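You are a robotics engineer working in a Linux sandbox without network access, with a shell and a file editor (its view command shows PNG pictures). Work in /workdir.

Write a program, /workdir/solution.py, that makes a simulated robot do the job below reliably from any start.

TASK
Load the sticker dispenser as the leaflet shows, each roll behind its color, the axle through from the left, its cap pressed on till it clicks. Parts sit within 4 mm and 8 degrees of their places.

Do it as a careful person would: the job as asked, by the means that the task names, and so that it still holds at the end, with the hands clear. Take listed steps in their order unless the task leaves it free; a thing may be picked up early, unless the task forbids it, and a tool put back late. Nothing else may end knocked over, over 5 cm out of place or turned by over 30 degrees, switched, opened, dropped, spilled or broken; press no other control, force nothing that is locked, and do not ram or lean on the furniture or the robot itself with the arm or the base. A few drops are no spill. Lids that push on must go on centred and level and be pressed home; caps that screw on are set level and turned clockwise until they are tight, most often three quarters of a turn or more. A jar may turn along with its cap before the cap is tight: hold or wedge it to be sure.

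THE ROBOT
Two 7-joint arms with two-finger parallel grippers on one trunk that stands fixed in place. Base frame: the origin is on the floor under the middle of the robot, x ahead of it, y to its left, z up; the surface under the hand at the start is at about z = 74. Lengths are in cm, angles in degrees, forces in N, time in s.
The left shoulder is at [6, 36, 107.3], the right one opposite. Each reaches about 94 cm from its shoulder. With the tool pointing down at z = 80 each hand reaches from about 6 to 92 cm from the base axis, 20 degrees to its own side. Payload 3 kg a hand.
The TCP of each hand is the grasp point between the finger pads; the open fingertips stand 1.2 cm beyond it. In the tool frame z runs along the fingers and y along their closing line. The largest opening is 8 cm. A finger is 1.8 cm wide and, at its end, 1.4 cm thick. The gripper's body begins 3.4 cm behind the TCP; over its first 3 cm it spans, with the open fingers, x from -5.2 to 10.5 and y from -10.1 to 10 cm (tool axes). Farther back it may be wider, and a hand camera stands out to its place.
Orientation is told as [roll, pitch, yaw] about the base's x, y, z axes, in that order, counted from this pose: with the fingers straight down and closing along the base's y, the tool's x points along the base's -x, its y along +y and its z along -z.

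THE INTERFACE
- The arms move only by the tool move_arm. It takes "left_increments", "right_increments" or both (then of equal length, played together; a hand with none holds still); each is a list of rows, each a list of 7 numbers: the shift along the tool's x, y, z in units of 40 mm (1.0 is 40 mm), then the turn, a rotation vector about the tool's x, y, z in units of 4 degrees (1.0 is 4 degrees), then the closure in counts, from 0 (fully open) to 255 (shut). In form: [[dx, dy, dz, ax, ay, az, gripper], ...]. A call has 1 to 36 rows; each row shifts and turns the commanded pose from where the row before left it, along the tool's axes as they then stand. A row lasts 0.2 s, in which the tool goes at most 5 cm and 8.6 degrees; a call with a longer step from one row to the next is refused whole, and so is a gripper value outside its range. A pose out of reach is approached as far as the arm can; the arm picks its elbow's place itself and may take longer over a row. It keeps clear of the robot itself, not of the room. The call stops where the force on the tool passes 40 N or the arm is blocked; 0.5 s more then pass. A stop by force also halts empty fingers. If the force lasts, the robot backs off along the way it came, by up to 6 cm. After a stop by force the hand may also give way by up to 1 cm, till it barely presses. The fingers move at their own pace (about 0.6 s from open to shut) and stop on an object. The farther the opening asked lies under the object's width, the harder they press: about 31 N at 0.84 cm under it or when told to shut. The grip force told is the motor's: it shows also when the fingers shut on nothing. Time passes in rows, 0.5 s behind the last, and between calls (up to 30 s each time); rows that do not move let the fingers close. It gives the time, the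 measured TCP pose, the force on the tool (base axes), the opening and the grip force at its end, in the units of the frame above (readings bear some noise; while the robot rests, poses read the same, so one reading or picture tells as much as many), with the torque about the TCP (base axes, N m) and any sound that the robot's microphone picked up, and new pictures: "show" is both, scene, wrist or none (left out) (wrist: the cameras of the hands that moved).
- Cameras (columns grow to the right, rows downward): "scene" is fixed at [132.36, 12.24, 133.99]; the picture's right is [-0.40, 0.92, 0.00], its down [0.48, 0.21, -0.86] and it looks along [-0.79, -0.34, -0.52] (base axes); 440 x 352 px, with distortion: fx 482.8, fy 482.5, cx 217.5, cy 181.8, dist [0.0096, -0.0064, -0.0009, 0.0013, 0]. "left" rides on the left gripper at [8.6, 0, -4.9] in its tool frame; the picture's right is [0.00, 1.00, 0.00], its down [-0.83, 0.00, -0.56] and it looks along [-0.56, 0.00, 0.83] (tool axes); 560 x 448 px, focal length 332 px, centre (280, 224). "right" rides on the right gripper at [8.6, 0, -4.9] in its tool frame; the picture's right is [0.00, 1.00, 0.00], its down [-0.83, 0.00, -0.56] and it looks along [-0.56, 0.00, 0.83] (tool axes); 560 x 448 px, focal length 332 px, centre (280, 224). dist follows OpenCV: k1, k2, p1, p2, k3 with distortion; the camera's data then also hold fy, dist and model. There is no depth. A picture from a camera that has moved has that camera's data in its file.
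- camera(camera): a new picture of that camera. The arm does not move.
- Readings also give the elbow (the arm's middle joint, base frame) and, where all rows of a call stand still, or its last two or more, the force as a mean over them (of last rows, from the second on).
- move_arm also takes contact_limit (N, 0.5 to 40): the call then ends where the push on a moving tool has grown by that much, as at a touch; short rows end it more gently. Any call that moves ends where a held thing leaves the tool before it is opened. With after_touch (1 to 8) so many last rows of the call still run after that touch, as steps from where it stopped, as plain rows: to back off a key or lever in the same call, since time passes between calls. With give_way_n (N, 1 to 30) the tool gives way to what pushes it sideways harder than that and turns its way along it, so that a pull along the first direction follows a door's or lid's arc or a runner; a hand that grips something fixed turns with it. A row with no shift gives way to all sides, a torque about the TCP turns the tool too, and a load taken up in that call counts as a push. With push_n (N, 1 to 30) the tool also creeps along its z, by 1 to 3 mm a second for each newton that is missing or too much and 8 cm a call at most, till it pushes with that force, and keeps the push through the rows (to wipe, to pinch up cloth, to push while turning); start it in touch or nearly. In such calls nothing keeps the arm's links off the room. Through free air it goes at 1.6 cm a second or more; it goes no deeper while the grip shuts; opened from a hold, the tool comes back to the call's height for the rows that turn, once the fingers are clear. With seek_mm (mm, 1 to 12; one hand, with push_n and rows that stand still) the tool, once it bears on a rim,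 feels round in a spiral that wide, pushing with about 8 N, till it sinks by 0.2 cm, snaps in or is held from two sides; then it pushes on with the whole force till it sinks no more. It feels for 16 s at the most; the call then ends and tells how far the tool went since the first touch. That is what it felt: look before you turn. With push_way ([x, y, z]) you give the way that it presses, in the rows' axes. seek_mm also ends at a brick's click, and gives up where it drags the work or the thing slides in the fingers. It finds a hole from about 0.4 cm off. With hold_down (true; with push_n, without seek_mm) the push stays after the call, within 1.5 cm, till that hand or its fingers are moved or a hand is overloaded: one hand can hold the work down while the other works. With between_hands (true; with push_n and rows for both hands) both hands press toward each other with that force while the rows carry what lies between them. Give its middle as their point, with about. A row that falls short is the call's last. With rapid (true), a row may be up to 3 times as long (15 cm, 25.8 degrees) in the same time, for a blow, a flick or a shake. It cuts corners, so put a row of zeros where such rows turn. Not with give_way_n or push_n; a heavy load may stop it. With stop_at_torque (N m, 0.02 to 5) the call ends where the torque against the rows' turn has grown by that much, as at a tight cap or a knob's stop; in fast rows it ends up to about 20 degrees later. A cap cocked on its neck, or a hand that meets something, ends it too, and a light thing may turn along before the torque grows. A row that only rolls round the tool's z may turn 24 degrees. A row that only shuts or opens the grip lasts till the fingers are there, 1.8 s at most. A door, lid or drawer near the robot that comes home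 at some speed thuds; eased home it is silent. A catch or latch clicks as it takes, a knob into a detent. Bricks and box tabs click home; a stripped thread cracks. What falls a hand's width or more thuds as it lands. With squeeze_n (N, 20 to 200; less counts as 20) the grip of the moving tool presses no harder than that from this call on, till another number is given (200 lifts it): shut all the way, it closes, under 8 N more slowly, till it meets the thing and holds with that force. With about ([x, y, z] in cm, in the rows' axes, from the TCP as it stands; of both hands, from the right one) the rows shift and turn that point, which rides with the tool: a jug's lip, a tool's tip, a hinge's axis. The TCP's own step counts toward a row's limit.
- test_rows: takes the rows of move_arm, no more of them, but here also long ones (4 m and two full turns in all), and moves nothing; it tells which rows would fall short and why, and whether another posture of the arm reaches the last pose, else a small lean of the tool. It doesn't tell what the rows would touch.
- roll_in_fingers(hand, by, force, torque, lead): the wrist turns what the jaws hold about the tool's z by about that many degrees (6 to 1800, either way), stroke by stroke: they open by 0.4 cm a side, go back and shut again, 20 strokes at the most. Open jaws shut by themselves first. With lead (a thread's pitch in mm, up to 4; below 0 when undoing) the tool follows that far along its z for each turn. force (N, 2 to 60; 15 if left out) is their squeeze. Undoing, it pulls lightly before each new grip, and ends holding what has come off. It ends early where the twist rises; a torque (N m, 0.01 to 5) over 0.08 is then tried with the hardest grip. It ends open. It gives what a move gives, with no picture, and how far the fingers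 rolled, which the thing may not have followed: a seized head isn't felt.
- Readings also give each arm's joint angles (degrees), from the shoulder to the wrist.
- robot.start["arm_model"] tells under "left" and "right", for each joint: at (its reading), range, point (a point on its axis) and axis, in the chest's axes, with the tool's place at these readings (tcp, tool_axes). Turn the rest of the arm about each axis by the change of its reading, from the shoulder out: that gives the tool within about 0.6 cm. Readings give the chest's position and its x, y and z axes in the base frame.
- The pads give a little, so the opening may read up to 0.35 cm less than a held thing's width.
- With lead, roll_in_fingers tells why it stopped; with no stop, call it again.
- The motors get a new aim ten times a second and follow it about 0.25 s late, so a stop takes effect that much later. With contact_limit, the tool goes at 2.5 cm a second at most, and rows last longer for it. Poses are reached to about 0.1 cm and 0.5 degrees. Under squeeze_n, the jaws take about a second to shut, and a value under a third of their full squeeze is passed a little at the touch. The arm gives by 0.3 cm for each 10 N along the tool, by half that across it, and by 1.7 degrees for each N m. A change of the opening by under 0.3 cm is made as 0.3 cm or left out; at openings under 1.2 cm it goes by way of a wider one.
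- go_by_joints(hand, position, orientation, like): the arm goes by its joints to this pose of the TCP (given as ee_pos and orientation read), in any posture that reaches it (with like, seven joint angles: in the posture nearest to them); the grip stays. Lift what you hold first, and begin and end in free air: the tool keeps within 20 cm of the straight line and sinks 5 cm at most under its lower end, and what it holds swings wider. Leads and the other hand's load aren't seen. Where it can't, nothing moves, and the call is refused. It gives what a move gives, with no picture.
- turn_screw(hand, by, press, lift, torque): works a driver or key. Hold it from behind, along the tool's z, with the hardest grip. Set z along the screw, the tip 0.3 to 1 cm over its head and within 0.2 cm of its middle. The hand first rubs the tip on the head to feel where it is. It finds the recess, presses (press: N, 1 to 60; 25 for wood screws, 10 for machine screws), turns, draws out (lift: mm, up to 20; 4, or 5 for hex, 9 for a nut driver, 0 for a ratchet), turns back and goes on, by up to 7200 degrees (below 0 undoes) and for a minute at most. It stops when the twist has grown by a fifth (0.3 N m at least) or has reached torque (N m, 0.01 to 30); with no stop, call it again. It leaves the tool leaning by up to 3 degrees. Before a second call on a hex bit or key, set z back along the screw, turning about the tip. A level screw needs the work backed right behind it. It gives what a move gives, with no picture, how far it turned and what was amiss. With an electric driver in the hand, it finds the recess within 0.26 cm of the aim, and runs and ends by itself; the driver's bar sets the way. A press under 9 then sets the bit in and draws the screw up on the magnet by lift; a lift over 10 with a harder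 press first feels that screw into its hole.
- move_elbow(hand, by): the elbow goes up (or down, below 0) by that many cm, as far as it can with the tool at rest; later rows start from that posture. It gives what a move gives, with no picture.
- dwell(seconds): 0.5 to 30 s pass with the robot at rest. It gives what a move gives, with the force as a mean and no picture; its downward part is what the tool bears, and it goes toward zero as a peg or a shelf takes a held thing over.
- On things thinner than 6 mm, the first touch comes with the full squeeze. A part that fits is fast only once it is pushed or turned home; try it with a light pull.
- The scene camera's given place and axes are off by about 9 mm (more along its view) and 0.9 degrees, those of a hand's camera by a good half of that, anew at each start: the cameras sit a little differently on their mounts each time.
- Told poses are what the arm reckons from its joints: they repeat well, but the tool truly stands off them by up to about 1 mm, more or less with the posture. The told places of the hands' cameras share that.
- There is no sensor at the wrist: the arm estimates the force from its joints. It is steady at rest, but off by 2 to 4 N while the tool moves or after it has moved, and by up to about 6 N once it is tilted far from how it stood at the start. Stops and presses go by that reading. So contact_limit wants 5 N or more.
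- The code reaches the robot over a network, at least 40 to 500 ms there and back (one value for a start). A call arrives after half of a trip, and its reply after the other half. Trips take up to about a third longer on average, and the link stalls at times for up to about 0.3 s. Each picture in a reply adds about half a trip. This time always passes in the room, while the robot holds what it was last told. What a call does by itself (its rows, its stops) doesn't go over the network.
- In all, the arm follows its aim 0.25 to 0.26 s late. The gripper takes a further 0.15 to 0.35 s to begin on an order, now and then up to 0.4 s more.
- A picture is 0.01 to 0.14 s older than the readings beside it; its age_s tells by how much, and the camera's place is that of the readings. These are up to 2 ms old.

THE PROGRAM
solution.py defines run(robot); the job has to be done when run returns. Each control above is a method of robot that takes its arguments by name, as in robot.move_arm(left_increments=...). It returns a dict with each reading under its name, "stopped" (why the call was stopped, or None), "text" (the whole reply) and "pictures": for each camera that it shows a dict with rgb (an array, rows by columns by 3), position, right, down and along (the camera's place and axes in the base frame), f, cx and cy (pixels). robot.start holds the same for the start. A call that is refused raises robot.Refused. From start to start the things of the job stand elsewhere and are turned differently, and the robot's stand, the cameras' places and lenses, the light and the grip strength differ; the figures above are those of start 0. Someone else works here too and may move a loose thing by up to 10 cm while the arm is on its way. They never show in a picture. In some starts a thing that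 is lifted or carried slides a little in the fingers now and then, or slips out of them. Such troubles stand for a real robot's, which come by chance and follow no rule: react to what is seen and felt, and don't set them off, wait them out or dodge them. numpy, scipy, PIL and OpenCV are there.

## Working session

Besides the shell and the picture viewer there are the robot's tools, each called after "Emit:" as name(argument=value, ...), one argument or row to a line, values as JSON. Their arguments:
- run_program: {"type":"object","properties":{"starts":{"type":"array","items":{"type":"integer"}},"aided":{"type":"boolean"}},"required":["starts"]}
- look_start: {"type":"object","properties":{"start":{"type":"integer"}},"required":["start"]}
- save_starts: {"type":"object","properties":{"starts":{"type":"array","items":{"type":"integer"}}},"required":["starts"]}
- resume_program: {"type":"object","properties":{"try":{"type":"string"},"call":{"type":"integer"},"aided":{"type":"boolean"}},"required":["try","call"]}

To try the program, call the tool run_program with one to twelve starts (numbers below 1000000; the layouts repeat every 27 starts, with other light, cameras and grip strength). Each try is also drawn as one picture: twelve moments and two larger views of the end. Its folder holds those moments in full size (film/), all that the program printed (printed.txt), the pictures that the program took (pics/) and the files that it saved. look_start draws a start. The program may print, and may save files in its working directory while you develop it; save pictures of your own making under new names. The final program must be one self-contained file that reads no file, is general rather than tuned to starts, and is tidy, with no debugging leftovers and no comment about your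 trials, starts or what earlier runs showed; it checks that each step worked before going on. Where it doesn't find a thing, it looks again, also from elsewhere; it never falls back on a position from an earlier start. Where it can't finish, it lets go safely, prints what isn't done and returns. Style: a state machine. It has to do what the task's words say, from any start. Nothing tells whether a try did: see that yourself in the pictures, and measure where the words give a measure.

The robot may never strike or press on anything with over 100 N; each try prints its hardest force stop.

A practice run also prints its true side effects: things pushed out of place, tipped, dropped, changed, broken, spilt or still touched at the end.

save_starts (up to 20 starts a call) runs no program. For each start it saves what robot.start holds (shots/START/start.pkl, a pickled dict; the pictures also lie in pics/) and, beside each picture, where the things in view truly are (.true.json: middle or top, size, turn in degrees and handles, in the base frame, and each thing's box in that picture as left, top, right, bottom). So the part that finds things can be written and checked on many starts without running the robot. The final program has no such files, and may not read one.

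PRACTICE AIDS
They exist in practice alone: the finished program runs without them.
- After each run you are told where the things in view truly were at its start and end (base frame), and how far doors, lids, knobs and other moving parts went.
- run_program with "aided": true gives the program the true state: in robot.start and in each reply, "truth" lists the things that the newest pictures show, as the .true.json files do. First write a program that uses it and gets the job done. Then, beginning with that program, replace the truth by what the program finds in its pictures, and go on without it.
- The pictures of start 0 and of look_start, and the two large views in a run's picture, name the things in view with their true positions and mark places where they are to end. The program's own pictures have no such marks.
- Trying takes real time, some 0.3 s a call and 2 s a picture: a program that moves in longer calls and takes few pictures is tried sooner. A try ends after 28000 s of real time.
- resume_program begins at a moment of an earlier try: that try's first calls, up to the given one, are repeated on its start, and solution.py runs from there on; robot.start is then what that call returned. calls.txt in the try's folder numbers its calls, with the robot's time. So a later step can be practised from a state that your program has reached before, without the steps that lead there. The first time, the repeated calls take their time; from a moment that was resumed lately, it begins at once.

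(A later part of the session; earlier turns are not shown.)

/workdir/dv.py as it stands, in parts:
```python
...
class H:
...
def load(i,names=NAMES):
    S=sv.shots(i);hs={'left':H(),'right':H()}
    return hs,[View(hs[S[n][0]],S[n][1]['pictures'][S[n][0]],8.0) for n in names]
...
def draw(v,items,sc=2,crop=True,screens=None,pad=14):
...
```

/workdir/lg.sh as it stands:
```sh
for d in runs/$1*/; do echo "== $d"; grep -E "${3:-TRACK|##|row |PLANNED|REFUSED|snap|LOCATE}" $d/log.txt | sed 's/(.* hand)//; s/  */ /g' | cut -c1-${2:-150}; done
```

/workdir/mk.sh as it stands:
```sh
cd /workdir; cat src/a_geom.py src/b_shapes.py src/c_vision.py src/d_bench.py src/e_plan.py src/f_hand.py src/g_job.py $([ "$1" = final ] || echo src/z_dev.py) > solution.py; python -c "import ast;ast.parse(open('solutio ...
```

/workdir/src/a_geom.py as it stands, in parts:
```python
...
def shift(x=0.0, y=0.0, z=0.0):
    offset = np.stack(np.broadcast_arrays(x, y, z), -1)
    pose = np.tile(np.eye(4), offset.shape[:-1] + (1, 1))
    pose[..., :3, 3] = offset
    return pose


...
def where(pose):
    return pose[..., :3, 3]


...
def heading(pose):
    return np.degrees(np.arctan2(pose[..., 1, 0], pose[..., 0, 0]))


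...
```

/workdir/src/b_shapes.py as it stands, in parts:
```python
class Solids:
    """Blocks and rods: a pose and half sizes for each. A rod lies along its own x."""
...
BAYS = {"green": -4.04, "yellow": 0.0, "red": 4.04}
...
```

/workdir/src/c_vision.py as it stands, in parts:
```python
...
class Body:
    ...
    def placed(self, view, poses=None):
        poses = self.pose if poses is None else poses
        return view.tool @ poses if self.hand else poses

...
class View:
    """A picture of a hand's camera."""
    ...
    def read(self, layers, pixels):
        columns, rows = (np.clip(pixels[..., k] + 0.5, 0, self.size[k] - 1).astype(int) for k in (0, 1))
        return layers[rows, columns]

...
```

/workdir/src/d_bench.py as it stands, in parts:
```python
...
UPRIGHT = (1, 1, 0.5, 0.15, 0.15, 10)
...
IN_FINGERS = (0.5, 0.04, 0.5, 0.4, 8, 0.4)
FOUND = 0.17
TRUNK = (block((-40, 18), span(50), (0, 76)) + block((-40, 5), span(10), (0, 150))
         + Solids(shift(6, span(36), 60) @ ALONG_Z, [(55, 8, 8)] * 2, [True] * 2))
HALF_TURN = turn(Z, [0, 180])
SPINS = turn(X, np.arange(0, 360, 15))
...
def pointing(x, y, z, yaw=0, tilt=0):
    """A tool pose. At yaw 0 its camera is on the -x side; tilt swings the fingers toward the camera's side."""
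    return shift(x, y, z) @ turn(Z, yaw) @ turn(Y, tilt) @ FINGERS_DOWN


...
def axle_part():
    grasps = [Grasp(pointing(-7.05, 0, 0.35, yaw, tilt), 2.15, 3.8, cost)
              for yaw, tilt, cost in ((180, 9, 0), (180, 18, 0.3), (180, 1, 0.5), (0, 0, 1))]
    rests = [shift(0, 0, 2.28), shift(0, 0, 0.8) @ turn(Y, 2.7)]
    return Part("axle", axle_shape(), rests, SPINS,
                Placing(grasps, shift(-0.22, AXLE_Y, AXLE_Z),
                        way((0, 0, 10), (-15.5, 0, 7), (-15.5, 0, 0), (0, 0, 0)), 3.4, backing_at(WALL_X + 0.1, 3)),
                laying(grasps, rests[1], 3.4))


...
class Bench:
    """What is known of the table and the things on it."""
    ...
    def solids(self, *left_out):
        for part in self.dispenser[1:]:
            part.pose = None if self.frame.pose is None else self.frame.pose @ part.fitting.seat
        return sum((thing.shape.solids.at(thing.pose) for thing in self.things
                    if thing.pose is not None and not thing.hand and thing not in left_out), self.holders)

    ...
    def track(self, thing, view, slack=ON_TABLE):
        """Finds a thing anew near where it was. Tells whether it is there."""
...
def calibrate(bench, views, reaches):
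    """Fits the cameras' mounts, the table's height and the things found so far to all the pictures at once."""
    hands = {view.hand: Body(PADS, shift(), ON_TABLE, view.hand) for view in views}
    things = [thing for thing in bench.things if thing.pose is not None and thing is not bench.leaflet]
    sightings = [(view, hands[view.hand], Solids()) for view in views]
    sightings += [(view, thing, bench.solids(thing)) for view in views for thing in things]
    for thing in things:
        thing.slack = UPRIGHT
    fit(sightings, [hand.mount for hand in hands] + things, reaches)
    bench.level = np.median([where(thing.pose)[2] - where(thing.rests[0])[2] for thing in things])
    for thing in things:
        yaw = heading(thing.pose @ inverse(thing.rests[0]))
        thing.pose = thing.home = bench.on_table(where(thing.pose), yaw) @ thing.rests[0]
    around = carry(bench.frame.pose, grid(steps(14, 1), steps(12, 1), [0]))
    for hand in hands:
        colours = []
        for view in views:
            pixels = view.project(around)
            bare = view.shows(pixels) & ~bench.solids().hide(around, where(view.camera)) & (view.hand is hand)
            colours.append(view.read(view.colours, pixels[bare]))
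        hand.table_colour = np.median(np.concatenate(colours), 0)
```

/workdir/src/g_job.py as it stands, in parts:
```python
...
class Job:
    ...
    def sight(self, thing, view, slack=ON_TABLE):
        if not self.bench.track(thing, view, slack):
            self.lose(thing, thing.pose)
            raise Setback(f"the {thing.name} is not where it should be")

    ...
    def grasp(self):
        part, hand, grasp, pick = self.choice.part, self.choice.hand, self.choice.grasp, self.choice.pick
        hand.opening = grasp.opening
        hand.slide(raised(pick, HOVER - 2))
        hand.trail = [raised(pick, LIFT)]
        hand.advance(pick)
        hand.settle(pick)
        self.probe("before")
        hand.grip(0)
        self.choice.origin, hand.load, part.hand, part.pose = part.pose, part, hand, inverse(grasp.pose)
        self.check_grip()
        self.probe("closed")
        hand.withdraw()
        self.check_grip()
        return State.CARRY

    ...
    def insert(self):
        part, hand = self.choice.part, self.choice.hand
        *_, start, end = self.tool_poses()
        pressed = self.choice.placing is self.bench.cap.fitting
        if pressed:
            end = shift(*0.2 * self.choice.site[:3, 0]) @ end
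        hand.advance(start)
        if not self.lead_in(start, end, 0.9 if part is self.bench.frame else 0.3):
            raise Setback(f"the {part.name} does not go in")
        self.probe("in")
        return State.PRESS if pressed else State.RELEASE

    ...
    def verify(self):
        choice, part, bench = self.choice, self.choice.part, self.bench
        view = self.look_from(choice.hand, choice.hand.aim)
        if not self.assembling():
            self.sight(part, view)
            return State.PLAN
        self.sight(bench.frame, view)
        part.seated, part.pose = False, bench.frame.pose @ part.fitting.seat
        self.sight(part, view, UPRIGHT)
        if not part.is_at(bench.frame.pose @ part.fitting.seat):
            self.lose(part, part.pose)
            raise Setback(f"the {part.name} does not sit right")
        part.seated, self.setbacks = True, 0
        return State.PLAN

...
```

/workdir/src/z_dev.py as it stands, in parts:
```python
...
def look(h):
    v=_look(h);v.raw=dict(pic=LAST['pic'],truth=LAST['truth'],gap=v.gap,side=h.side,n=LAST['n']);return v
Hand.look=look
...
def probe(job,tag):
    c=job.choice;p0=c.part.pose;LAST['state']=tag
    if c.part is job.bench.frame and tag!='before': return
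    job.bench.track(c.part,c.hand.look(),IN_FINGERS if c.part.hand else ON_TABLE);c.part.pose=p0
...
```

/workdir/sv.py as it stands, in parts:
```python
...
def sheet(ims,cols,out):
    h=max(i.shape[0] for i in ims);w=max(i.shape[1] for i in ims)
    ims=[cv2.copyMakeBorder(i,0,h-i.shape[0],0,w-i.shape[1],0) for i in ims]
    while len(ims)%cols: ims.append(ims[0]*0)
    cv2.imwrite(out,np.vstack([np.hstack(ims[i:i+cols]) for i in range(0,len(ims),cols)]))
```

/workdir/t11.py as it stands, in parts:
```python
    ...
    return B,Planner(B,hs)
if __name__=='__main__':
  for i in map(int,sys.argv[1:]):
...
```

Emit:
run_program(
  starts=[104,107,113,125],
  aided=true,
)

```text
start 104: the program ran to its end; ended at 727 s after 413 calls; force stops 0; side effects: none; picture: runs/019_start104/film.png
truly, at the start (base frame, cm): dispenser frame middle [62.9, -20.4, 77.0], turned -153.0 degrees; green sticker roll middle [33.2, -15.9, 77.7], turned -34.0 degrees; yellow sticker roll middle [45.2, -15.6, 77.7], turned -34.0 degrees; red sticker roll middle [39.2, -15.8, 77.7], turned -33.0 degrees; spacer plate middle [78.3, -7.0, 78.3], turned -179.0 degrees; spacer plate middle [73.8, -7.1, 78.3], turned -179.0 degrees; dispenser axle middle [61.0, -6.7, 76.3], turned -89.0 degrees; guide bar middle [56.6, 2.0, 74.7], turned -165.0 degrees; axle cap middle [46.1, -5.4, 75.0], turned 140.0 degrees; leaflet middle [64.1, -39.9, 87.3], turned -179.0 degrees
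truly, at the end (base frame, cm): dispenser frame middle [58.1, -16.0, 77.0], turned -15.0 degrees; green sticker roll middle [54.6, -13.6, 78.4], turned -105.0 degrees; yellow sticker roll middle [58.4, -14.6, 78.3], turned -105.0 degrees; red sticker roll middle [62.4, -15.7, 78.4], turned -105.0 degrees; spacer plate middle [56.6, -14.1, 78.9], turned 165.0 degrees; spacer plate middle [60.4, -15.2, 78.9], turned -15.0 degrees; dispenser axle middle [58.3, -14.6, 78.3], turned 75.0 degrees; guide bar middle [56.6, 2.0, 74.7], turned -165.0 degrees; axle cap middle [46.1, -5.4, 75.0], turned 140.0 degrees
Setback in VERIFY: the axle does not sit right
Setback in PLAN: there is no way to take the axle
Setback in SEARCH: the axle is not to be found
Setback in SEARCH: the axle is not to be found
Setback in SEARCH: the axle is not to be found
Setback in SEARCH: the axle is not to be found
Setback in SEARCH: the axle is not to be found
Setback in SEARCH: the axle is not to be found
Not in place: axle, cap, guide bar

start 107: the program ran to its end; ended at 388 s after 232 calls; force stops 0; side effects: none; picture: runs/019_start107/film.png
truly, at the start (base frame, cm): dispenser frame middle [81.8, 5.7, 77.0], turned -16.0 degrees; green sticker roll middle [77.3, -22.4, 77.7], turned 53.0 degrees; yellow sticker roll middle [77.8, -10.4, 77.7], turned 53.0 degrees; red sticker roll middle [77.5, -16.4, 77.7], turned 54.0 degrees; spacer plate middle [71.0, 23.1, 78.3], turned -92.0 degrees; spacer plate middle [70.8, 18.6, 78.3], turned -92.0 degrees; dispenser axle middle [69.8, 5.9, 76.3], turned -2.0 degrees; guide bar middle [61.2, -13.4, 74.7], turned -77.0 degrees; axle cap middle [68.5, -14.1, 75.0], turned -125.0 degrees; cherry lip balm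 middle [58.2, 49.4, 80.6], turned -92.0 degrees; cherry lip balm middle [64.2, 49.2, 80.6], turned -92.0 degrees; apricot lip balm middle [70.2, 48.9, 80.6], turned -92.0 degrees; apricot lip balm middle [76.2, 48.7, 80.6], turned -92.0 degrees
truly, at the end (base frame, cm): dispenser frame middle [60.0, 4.4, 77.0], turned -90.0 degrees; green sticker roll middle [61.3, 8.3, 78.3], turned -180.0 degrees; yellow sticker roll middle [61.4, 4.4, 78.3], turned -180.0 degrees; red sticker roll middle [77.5, -16.4, 77.7], turned 54.0 degrees; spacer plate middle [61.3, 2.4, 78.9], turned -90.0 degrees; spacer plate middle [61.4, 6.4, 78.9], turned -90.0 degrees; dispenser axle middle [69.8, 5.9, 76.3], turned -2.0 degrees; guide bar middle [61.2, -13.4, 74.7], turned -77.0 degrees; axle cap middle [68.5, -14.1, 75.0], turned -125.0 degrees
Setback in VERIFY: the yellow roll does not sit right
Setback in PLAN: there is no way to take the yellow roll
Setback in PLAN: there is no way to take the yellow roll
Setback in PLAN: there is no way to take the yellow roll
Setback in PLAN: there is no way to take the yellow roll
Setback in PLAN: there is no way to take the yellow roll
Setback in PLAN: there is no way to take the yellow roll
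Setback in PLAN: there is no way to take the yellow roll
Not in place: yellow roll, red roll, axle, cap, guide bar

start 113: the program ran to its end; ended at 376 s after 227 calls; force stops 0; side effects: none; picture: runs/019_start113/film.png
truly, at the start (base frame, cm): dispenser frame middle [62.1, -21.3, 77.0], turned -113.0 degrees; green sticker roll middle [38.9, -15.6, 77.7], turned -38.0 degrees; yellow sticker roll middle [50.9, -16.4, 77.7], turned -38.0 degrees; red sticker roll middle [44.9, -16.0, 77.7], turned -37.0 degrees; spacer plate middle [84.5, -10.4, 78.3], turned 177.0 degrees; spacer plate middle [80.1, -10.1, 78.3], turned 177.0 degrees; dispenser axle middle [67.3, -8.7, 76.3], turned -93.0 degrees; guide bar middle [60.3, 1.3, 74.7], turned -128.0 degrees; axle cap middle [53.2, -7.7, 75.0], turned 167.0 degrees; leaflet middle [68.5, -45.2, 87.3], turned 176.0 degrees
truly, at the end (base frame, cm): dispenser frame middle [45.9, 2.0, 77.0], turned 165.0 degrees; green sticker roll middle [49.6, -0.4, 78.3], turned 75.0 degrees; yellow sticker roll middle [45.6, 0.6, 78.4], turned 75.0 degrees; red sticker roll middle [44.9, -16.0, 77.7], turned -37.0 degrees; spacer plate middle [43.6, 1.1, 78.9], turned 165.0 degrees; spacer plate middle [47.5, 0.1, 78.9], turned 165.0 degrees; dispenser axle middle [67.3, -8.7, 76.3], turned -93.0 degrees; guide bar middle [60.3, 1.3, 74.7], turned -128.0 degrees; axle cap middle [53.2, -7.7, 75.0], turned 167.0 degrees
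Setback in VERIFY: the yellow roll does not sit right
Setback in PLAN: there is no way to take the yellow roll
Setback in PLAN: there is no way to take the yellow roll
Setback in PLAN: there is no way to take the yellow roll
Setback in PLAN: there is no way to take the yellow roll
Setback in PLAN: there is no way to take the yellow roll
Setback in PLAN: there is no way to take the yellow roll
Setback in PLAN: there is no way to take the yellow roll
Not in place: yellow roll, red roll, axle, cap, guide bar

start 125: the program ran to its end; ended at 352 s after 233 calls; force stops 0; side effects: none; picture: runs/019_start125/film.png
truly, at the start (base frame, cm): dispenser frame middle [78.8, -5.8, 77.0], turned 43.0 degrees; green sticker roll middle [52.5, -20.6, 77.7], turned 3.0 degrees; yellow sticker roll middle [61.9, -13.2, 77.7], turned 3.0 degrees; red sticker roll middle [57.2, -16.9, 77.7], turned 4.0 degrees; spacer plate middle [83.1, 13.6, 78.3], turned -142.0 degrees; spacer plate middle [79.6, 10.8, 78.3], turned -142.0 degrees; dispenser axle middle [69.2, 3.4, 76.3], turned -52.0 degrees; guide bar middle [54.7, 6.2, 74.7], turned -164.0 degrees; axle cap middle [55.2, -2.7, 75.0], turned 22.0 degrees; leaflet middle [86.2, -24.7, 87.3], turned -138.0 degrees
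truly, at the end (base frame, cm): dispenser frame middle [46.0, -5.9, 77.0], turned -60.0 degrees; green sticker roll middle [45.2, -1.8, 78.3], turned -150.0 degrees; yellow sticker roll middle [47.3, -5.3, 78.3], turned -150.0 degrees; red sticker roll middle [57.2, -16.9, 77.7], turned 4.0 degrees; spacer plate middle [48.2, -7.0, 78.9], turned -60.0 degrees; spacer plate middle [46.2, -3.5, 78.9], turned 120.0 degrees; dispenser axle middle [69.2, 3.4, 76.3], turned -52.0 degrees; guide bar middle [54.7, 6.2, 74.7], turned -164.0 degrees; axle cap middle [55.2, -2.7, 75.0], turned 22.0 degrees
Setback in VERIFY: the yellow roll does not sit right
Setback in PLAN: there is no way to take the yellow roll
Setback in PLAN: there is no way to take the yellow roll
Setback in PLAN: there is no way to take the yellow roll
Setback in PLAN: there is no way to take the yellow roll
Setback in PLAN: there is no way to take the yellow roll
Setback in PLAN: there is no way to take the yellow roll
Setback in PLAN: there is no way to take the yellow roll
Not in place: yellow roll, red roll, axle, cap, guide bar
```

```bash
cd /workdir; sh lg.sh 019_start104 210 | head -80
```

```text
== runs/019_start104/
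PLANNED frame right 3 [ 63.6 -21.72 76.43] -> [ 58. -16. 73.83] -15 10s
TRACK 0 appr frame 0.56 moved [-0.05 -0.09 0. ] [ 0. -0. -0.1] err [-0.08 0.01 -0.16] yaw -0.3 tilt 0.0/0 
TRACK 1 befo frame 0.06 moved [ 0. 0. -0.] [-0. -0. -0.] err [-0.08 0.01 -0.16] yaw -0.3 tilt 0.0/0 
TRACK 2 veri frame 0.53 moved [0.06 0.02 0. ] [ 0. -0. -0.4] err [-0.03 -0.01 -0.17] yaw -0.4 tilt 0.0/0 
PLANNED left plate right 4 [78.37 -7. 80.63] -> [ 58.07 -16. 73.83] -15 0s
TRACK 3 appr left plate 0.38 moved [ 0.18 -0.07 0. ] [-0. 0. -0.1] err [ 0.11 -0.07 -0.17] yaw -0.2 tilt -0.0/0 
TRACK 4 befo left plate 0.28 moved [-0.07 0.06 -0. ] [ 0. 0. -2.2] err [ 0.03 -0.02 -0.17] yaw -2.3 tilt -0.0/0 
TRACK 5 clos left plate held 0.33 moved [-0.01 -0.02 0.38] [-0.2 1.7 0.1] err [-0.04 0.05 0.12] yaw -0.4 tilt -1.9/0 PRIOR err [-0.02 0.07 -0.26] yaw -0.5 tilt -0.2/0
TRACK 6 carr left plate held 0.38 moved [-0.08 -0.02 0.31] [-0.1 -2.6 0.1] err [-0. -0.06 0.08] yaw -0.1 tilt 2.7/1 PRIOR err [ 0.07 -0.03 -0.23] yaw -0.2 tilt 0.1/1
TRACK 7 carr frame 0.57 moved [ 0.05 0.01 -0. ] [ 0. -0. 0.] err [ 0.01 0.01 -0.17] yaw -0.3 tilt 0.0/0 
TRACK 8 in left plate held 0.30 moved [-0.02 -0.03 0.34] [ 0. -0.7 0.1] err [ 0.08 -0.04 0.13] yaw -0.1 tilt 0.8/1 PRIOR err [ 0.1 -0.01 -0.22] yaw -0.2 tilt 0.1/1
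TRACK 9 veri frame 0.53 moved [-0.01 0.01 -0. ] [ 0. -0. -0.] err [ 0. 0.02 -0.17] yaw -0.4 tilt 0.0/0 
TRACK 10 veri left plate 0.44 moved [ 0.11 -0.01 0.28] [0. 0. 0.4] err [ 0.04 -0.02 0.12] yaw 0.1 tilt -0.0/0 
PLANNED right plate right 0 [73.86 -7.1 80.63] -> [ 58.11 -15.98 73.83] -15 0s
TRACK 11 appr right plate 0.39 moved [-0.13 0.09 0. ] [ 0. -0. -0.2] err [-0.07 0.09 -0.17] yaw -0.1 tilt 0.0/0 
TRACK 12 befo right plate 0.27 moved [ 0.11 0.07 -0. ] [ 0. -0. 5.2] err [ 0.05 0.15 -0.17] yaw 5.2 tilt 0.0/0 
TRACK 13 clos right plate held 0.33 moved [0.01 0. 0.38] [-0. -1.5 0. ] err [ 0.02 -0.03 0.18] yaw -0.4 tilt 1.5/0 PRIOR err [ 0. -0.04 -0.2 ] yaw -0.4 tilt 0.0/0
TRACK 14 carr right plate held 0.39 moved [ 0.1 -0. 0.26] [-0.1 2.5 0.1] err [ 0.1 -0.01 0.04] yaw -0.4 tilt -2.3/0 PRIOR err [ 0. -0.01 -0.22] yaw -0.5 tilt 0.1/0
TRACK 15 carr frame 0.51 moved [ 0.04 -0.01 0. ] [ 0. 0. -0.1] err [ 0.04 0. -0.17] yaw -0.5 tilt 0.0/0 
TRACK 16 in right plate held 0.04 moved [0. 0. 0.] [0. 0. 0.] err [-0.04 0.03 -0.18] yaw -0.5 tilt 0.1/0 PRIOR err [-0.04 0.03 -0.18] yaw -0.5 tilt 0.1/0
TRACK 17 veri frame 0.48 moved [ 0.01 -0.01 -0. ] [-0. 0. 0.1] err [ 0.06 -0. -0.17] yaw -0.4 tilt 0.0/0 
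TRACK 18 veri right plate 0.43 moved [-0.06 -0.03 0.19] [ 0. -0. 0.] err [ 0.01 -0.01 0.02] yaw -0.4 tilt 0.0/0 
PLANNED green roll left 0 [ 33.22 -15.89 78.18] -> [ 58.15 -16.02 73.83] -15 0s
TRACK 19 appr green roll 0.49 moved [ 0.17 -0.06 0. ] [0. 0. 0.7] err [ 0.19 -0.06 -0.17] yaw 36.1 tilt -0.0/90 
TRACK 20 befo green roll 0.22 moved [-0.09 -0.03 0. ] [ 0. -0. -7.] err [ 0.12 -0.08 -0.17] yaw 29.2 tilt -0.0/90 
TRACK 21 clos green roll held 0.42 moved [-0.12 -0. 0.33] [ 0. -0.2 -0.3] err [ 0.15 -0.15 -0.06] yaw 2.7 tilt 0.2/90 PRIOR err [ 0.26 -0.15 -0.39] yaw 3.1 tilt -0.0/90
TRACK 22 carr green roll held 0.38 moved [-0.08 -0.01 0.35] [ 0. 2.5 -0.2] err [ 0.17 -0.12 0.01] yaw -4.6 tilt -2.5/90 PRIOR err [ 0.25 -0.11 -0.35] yaw -4.5 tilt 0.0/90
TRACK 23 carr frame 0.40 moved [ 0.17 -0.07 -0. ] [0. 0. 0.3] err [ 0.23 -0.08 -0.17] yaw -0.1 tilt -0.0/0 
TRACK 24 in green roll held 0.24 moved [ 0.3 -0.01 0.33] [ 0. -2.6 -0.3] err [ 0.53 -0.16 -0.03] yaw -3.3 tilt 2.6/90 PRIOR err [ 0.23 -0.14 -0.34] yaw -3.0 tilt 0.0/90
TRACK 25 veri frame 0.51 moved [-0.01 0.02 -0. ] [0. 0. 0.] err [ 0.22 -0.05 -0.17] yaw -0.1 tilt -0.0/0 
TRACK 26 veri green roll 0.45 moved [-0.11 -0.02 0.2 ] [0. 0. 0.1] err [ 0.08 -0.08 -0.02] yaw -0.0 tilt -0.0/90 
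PLANNED yellow roll left 0 [ 45.19 -15.66 78.18] -> [ 58.3 -16.11 73.83] -15 0s
TRACK 27 appr yellow roll 0.39 moved [-0.21 0.08 0. ] [ 0. -0. 0.2] err [-0.21 0.14 -0.17] yaw 35.2 tilt 0.0/90 
TRACK 28 befo yellow roll 0.10 moved [-0. 0. 0.] [-0. 0. -0.] err [-0.21 0.14 -0.17] yaw 35.2 tilt 0.0/90 
TRACK 29 clos yellow roll held 0.17 moved [0. 0. 0.] [0. 0. 0.] err [ 0.31 -0.09 -0.42] yaw -2.0 tilt 0.1/90 PRIOR err [ 0.31 -0.09 -0.42] yaw -2.0 tilt 0.1/90
TRACK 30 carr yellow roll held 0.33 moved [-0.19 -0.01 0.4 ] [-0. -0.1 0.1] err [ 0.17 -0.07 -0.04] yaw -5.0 tilt 0.3/90 PRIOR err [ 0.36 -0.07 -0.45] yaw -5.1 tilt 0.2/90
TRACK 31 carr frame 0.38 moved [-0.02 -0.03 -0. ] [0. 0. 0.1] err [ 0.2 -0.09 -0.17] yaw -0.1 tilt -0.0/0 
TRACK 32 in yellow roll held 0.00 moved [0. 0. 0.] [0. 0. 0.] err [ 0.32 -0.15 -0.49] yaw -4.1 tilt 0.2/90 PRIOR err [ 0.32 -0.15 -0.49] yaw -4.1 tilt 0.2/90
TRACK 33 veri frame 0.44 moved [-0.01 0.01 -0. ] [ 0. 0. -0.] err [ 0.19 -0.08 -0.17] yaw -0.1 tilt -0.0/0 
TRACK 34 veri yellow roll 0.30 moved [-0.2 -0.02 0.21] [ 0. 0. -0.] err [ 0.07 -0.13 0.09] yaw -0.1 tilt -0.0/90 
PLANNED red roll left 0 [ 39.2 -15.79 78.18] -> [ 58.26 -16.12 73.83] -15 0s
TRACK 35 appr red roll 0.40 moved [ 0.19 -0.07 0. ] [0. 0. 0.2] err [ 0.19 -0.06 -0.17] yaw 34.3 tilt -0.0/90 
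TRACK 36 befo red roll 0.15 moved [0. 0. 0.] [ 0. -0. 0.] err [ 0.19 -0.06 -0.17] yaw 34.3 tilt -0.0/90 
TRACK 37 clos red roll held 0.24 moved [-0.17 0. 0.09] [0. 5.9 0.1] err [ 0.17 -0.16 -0.24] yaw 2.8 tilt -5.8/90 PRIOR err [ 0.32 -0.16 -0.35] yaw 2.6 tilt 0.1/90
TRACK 38 carr red roll held 0.37 moved [-0.21 -0.01 0.29] [ 0. 0.2 -0.1] err [ 0.09 -0.12 -0.08] yaw 9.0 tilt -0.3/90 PRIOR err [ 0.3 -0.12 -0.37] yaw 9.1 tilt -0.1/90
TRACK 39 carr frame 0.40 moved [-0.04 -0.04 0. ] [ 0. 0. -0.1] err [ 0.15 -0.12 -0.17] yaw -0.2 tilt -0.0/0 
TRACK 40 in red roll held 0.00 moved [0. 0. 0.] [0. 0. 0.] err [ 0.36 -0.16 -0.36] yaw -16.9 tilt 0.5/90 PRIOR err [ 0.36 -0.16 -0.36] yaw -16.9 tilt 0.5/90
TRACK 41 veri frame 0.42 moved [-0. 0.02 0. ] [0. 0. 0.] err [ 0.15 -0.1 -0.17] yaw -0.1 tilt -0.0/0 
TRACK 42 veri red roll 0.32 moved [-0.13 -0.02 0.23] [ 0. 0. -0.1] err [-0.02 -0.13 0.02] yaw -0.2 tilt -0.0/90 
PLANNED axle left 0 [68.12 -6.63 76.46] -> [ 58.22 -16.13 73.83] -15 0s
TRACK 43 appr axle 0.71 moved [-0.05 0.02 -0. ] [-0. -0. -0.2] err [-0.11 0.14 -0.19] yaw 0.3 tilt 0.0/90 
TRACK 44 befo axle 0.37 moved [-0.07 0.02 0. ] [ 0. 0. -0.1] err [-0.18 0.16 -0.19] yaw 0.2 tilt -0.0/90 
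TRACK 45 clos axle held 0.42 moved [-1.36 -0.03 0.28] [ 0. 1.1 -0.4] err [-1.54 0.1 -0.1 ] yaw -0.3 tilt -1.2/90 PRIOR err [-0.18 0.14 -0.34] yaw 0.1 tilt -0.1/90
TRACK 46 carr axle held 0.58 moved [-0.03 -0.03 0.31] [ 0. -1.7 -0.3] err [-0.31 0.14 -0.03] yaw -0.4 tilt 1.6/90 PRIOR err [-0.28 0.17 -0.34] yaw -0.1 tilt -0.1/90
TRACK 47 carr frame 0.39 moved [-0.23 0.23 -0. ] [-0. -0. 0.] err [-0.08 0.13 -0.17] yaw -0.1 tilt -0.0/0 
TRACK 48 in axle held 0.00 moved [ 0. -0. 0.] [ 0. -0. -0.] err [-0.24 0.24 -0.37] yaw 0.9 tilt 0.2/90 PRIOR err [-0.24 0.24 -0.37] yaw 0.9 tilt 0.2/90
TRACK 49 veri frame 0.40 moved [ 0.02 0.02 -0. ] [-0. -0. -0.] err [-0.05 0.16 -0.17] yaw -0.1 tilt -0.0/0 
TRACK 50 veri axle 0.33 moved [-0.34 0.77 -0.12] [-0. -0. 6.3] err [-0.34 0.97 -0.18] yaw 6.2 tilt -0.0/90 
## Setback in VERIFY: the axle does not sit right
LOCATE 51 axle 4 0.13 none [([58.3, -14.6, 78.3], 75.0, 90), ([58.3, -14.6, 78.3], 75.0, 90), ([58.3, -14.6, 78.3], 75.0, 90), ([58.3, -14.6, 78.3], 75.0, 90)] None 1s
LOCATE 52 axle 10 0.23 err [-32.81 -3.85 -2.19] yaw -24.4 tilt -0.0/90 [ 86.11 -32.43 76.11] 2s
## Setback in PLAN: there is no way to take the axle
LOCATE 53 axle 2 0.12 none [([58.3, -14.6, 78.3], 75.0, 90), ([58.3, -14.6, 78.3], 75.0, 90)] None 1s
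LOCATE 54 axle 8 0.14 none [([58.3, -14.6, 78.3], 75.0, 90), ([58.3, -14.6, 78.3], 75.0, 90), ([58.3, -14.6, 78.3], 75.0, 90), ([58.3, -14.6, 78.3], 75.0, 90), ([58.3, -14. None 2s
## Setback in SEARCH: the axle is not to be found
LOCATE 55 axle 2 0.11 none [([58.3, -14.6, 78.3], 75.0, 90), ([58.3, -14.6, 78.3], 75.0, 90)] None 1s
LOCATE 56 axle 8 0.14 none [([58.3, -14.6, 78.3], 75.0, 90), ([58.3, -14.6, 78.3], 75.0, 90), ([58.3, -14.6, 78.3], 75.0, 90), ([58.3, -14.6, 78.3], 75.0, 90), ([58.3, -14. None 2s
## Setback in SEARCH: the axle is not to be found
LOCATE 57 axle 2 0.12 none [([58.3, -14.6, 78.3], 75.0, 90), ([58.3, -14.6, 78.3], 75.0, 90)] None 1s
LOCATE 58 axle 8 0.16 none [([58.3, -14.6, 78.3], 75.0, 90), ([58.3, -14.6, 78.3], 75.0, 90), ([58.3, -14.6, 78.3], 75.0, 90), ([58.3, -14.6, 78.3], 75.0, 90), ([58.3, -14. None 3s
## Setback in SEARCH: the axle is not to be found
LOCATE 59 axle 2 0.13 none [([58.3, -14.6, 78.3], 75.0, 90), ([58.3, -14.6, 78.3], 75.0, 90)] None 1s
LOCATE 60 axle 8 0.13 none [([58.3, -14.6, 78.3], 75.0, 90), ([58.3, -14.6, 78.3], 75.0, 90), ([58.3, -14.6, 78.3], 75.0, 90), ([58.3, -14.6, 78.3], 75.0, 90), ([58.3, -14. None 2s
## Setback in SEARCH: the axle is not to be found
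LOCATE 61 axle 2 0.12 none [([58.3, -14.6, 78.3], 75.0, 90), ([58.3, -14.6, 78.3], 75.0, 90)] None 1s
LOCATE 62 axle 8 0.12 none [([58.3, -14.6, 78.3], 75.0, 90), ([58.3, -14.6, 78.3], 75.0, 90), ([58.3, -14.6, 78.3], 75.0, 90), ([58.3, -14.6, 78.3], 75.0, 90), ([58.3, -14. None 3s
## Setback in SEARCH: the axle is not to be found
LOCATE 63 axle 2 0.12 none [([58.3, -14.6, 78.3], 75.0, 90), ([58.3, -14.6, 78.3], 75.0, 90)] None 1s
LOCATE 64 axle 8 0.16 none [([58.3, -14.6, 78.3], 75.0, 90), ([58.3, -14.6, 78.3], 75.0, 90), ([58.3, -14.6, 78.3], 75.0, 90), ([58.3, -14.6, 78.3], 75.0, 90), ([58.3, -14. None 3s
```

```bash
cd /workdir; sh lg.sh 019 190 "veri.*roll|LOCATE.*roll" | awk 'length>0' | head -40 | cut -c1-170
```

```text
== runs/019_start104/
TRACK 26 veri green roll 0.45 moved [-0.11 -0.02 0.2 ] [0. 0. 0.1] err [ 0.08 -0.08 -0.02] yaw -0.0 tilt -0.0/90 
TRACK 34 veri yellow roll 0.30 moved [-0.2 -0.02 0.21] [ 0. 0. -0.] err [ 0.07 -0.13 0.09] yaw -0.1 tilt -0.0/90 
TRACK 42 veri red roll 0.32 moved [-0.13 -0.02 0.23] [ 0. 0. -0.1] err [-0.02 -0.13 0.02] yaw -0.2 tilt -0.0/90 
== runs/019_start107/
TRACK 26 veri green roll 0.19 moved [-0.14 0.17 -0.14] [-0. -0. -0.3] err [-0.38 0.12 -0.27] yaw -0.2 tilt 0.0/90 
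TRACK 34 veri yellow roll 0.20 moved [0.21 0.06 0.44] [ 0. -0. 0.2] err [ 0.05 -0.06 0.3 ] yaw 0.3 tilt 0.0/90 
LOCATE 35 yellow roll 4 0.24 err [-0.19 1.03 -0.78] yaw -3.0 tilt -0.0/90 [62.43 4.54 77.52] 2s
LOCATE 36 yellow roll 4 0.24 err [-0.06 -0.14 -0.78] yaw -2.5 tilt -0.0/90 [61.26 4.47 77.52] 1s
LOCATE 37 yellow roll 4 0.25 err [-0.2 1.02 -0.78] yaw -2.6 tilt -0.0/90 [62.42 4.56 77.52] 2s
LOCATE 38 yellow roll 4 0.24 err [ 0.14 -0.33 -0.78] yaw -10.1 tilt -0.0/90 [61.75 4.48 77.52] 2s
LOCATE 39 yellow roll 4 0.24 err [-0.18 0.72 -0.78] yaw -1.9 tilt -0.0/90 [62.12 4.55 77.52] 1s
LOCATE 40 yellow roll 4 0.24 err [ 0.2 -0.76 -0.78] yaw -2.0 tilt 0.0/90 [62.17 4.57 77.52] 2s
LOCATE 41 yellow roll 4 0.22 err [ 0.28 -0.76 -0.78] yaw -6.3 tilt 0.0/90 [62.18 4.6 77.52] 1s
== runs/019_start113/
TRACK 26 veri green roll 0.44 moved [-0.24 -0.03 0.16] [-0. 0. -0.1] err [ 0.08 -0.07 0.09] yaw 0.1 tilt -0.0/90 
TRACK 34 veri yellow roll 0.20 moved [ 0.42 -0.06 0.14] [-0. 0. 4.9] err [ 0.63 -0.18 -0.03] yaw 5.0 tilt -0.0/90 
LOCATE 35 yellow roll 4 0.20 err [ 0.04 0.26 -0.82] yaw -0.1 tilt 0.0/90 [45.7 0.84 77.58] 2s
LOCATE 36 yellow roll 4 0.21 err [ 0.02 0.28 -0.82] yaw -0.3 tilt 0.0/90 [45.69 0.87 77.58] 2s
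LOCATE 37 yellow roll 4 0.21 err [-0.01 0.26 -0.82] yaw -0.2 tilt -0.0/90 [45.66 0.85 77.58] 2s
LOCATE 38 yellow roll 4 0.22 err [-0. 0.28 -0.82] yaw -0.2 tilt -0.0/90 [45.67 0.87 77.58] 2s
LOCATE 39 yellow roll 4 0.19 err [ 0.05 -0.27 -0.82] yaw -4.2 tilt -0.0/90 [45.64 0.87 77.58] 2s
LOCATE 40 yellow roll 4 0.19 err [ 0.06 -0.26 -0.82] yaw -4.3 tilt -0.0/90 [45.63 0.86 77.58] 2s
LOCATE 41 yellow roll 4 0.20 err [ 0.23 -0.14 -0.82] yaw -5.0 tilt -0.0/90 [45.76 0.39 77.58] 2s
== runs/019_start125/
TRACK 26 veri green roll 0.45 moved [-0.09 -0.03 0.16] [0. 0. 0.1] err [ 0.08 -0.11 0.13] yaw 0.5 tilt -0.0/90 
TRACK 34 veri yellow roll 0.21 moved [ 0.34 -0.14 0.04] [-0. 0. 9.6] err [ 0.39 -0.35 -0. ] yaw 9.8 tilt -0.0/90 
LOCATE 35 yellow roll 4 0.27 err [ 0.26 -0.24 -0.68] yaw 0.7 tilt -0.0/90 [47.37 -4.95 77.62] 2s
LOCATE 36 yellow roll 4 0.28 err [ 0.49 0.45 -0.68] yaw -9.7 tilt 0.0/90 [46.71 -5. 77.62] 1s
LOCATE 37 yellow roll 4 0.29 err [ 0.19 -0.23 -0.68] yaw -1.5 tilt -0.0/90 [47.41 -5.02 77.62] 1s
LOCATE 38 yellow roll 4 0.26 err [ 0.2 -0.21 -0.68] yaw -1.8 tilt -0.0/90 [47.39 -5.03 77.62] 1s
LOCATE 39 yellow roll 4 0.27 err [-0.17 0.21 -0.68] yaw -3.6 tilt 0.0/90 [47.41 -5.05 77.62] 1s
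LOCATE 40 yellow roll 4 0.28 err [ 0.16 0.6 -0.68] yaw 6.0 tilt -0.0/90 [46.73 -5.52 77.62] 2s
LOCATE 41 yellow roll 4 0.28 err [ 0.22 0.54 -0.68] yaw 3.1 tilt 0.0/90 [46.73 -5.41 77.62] 1s
```

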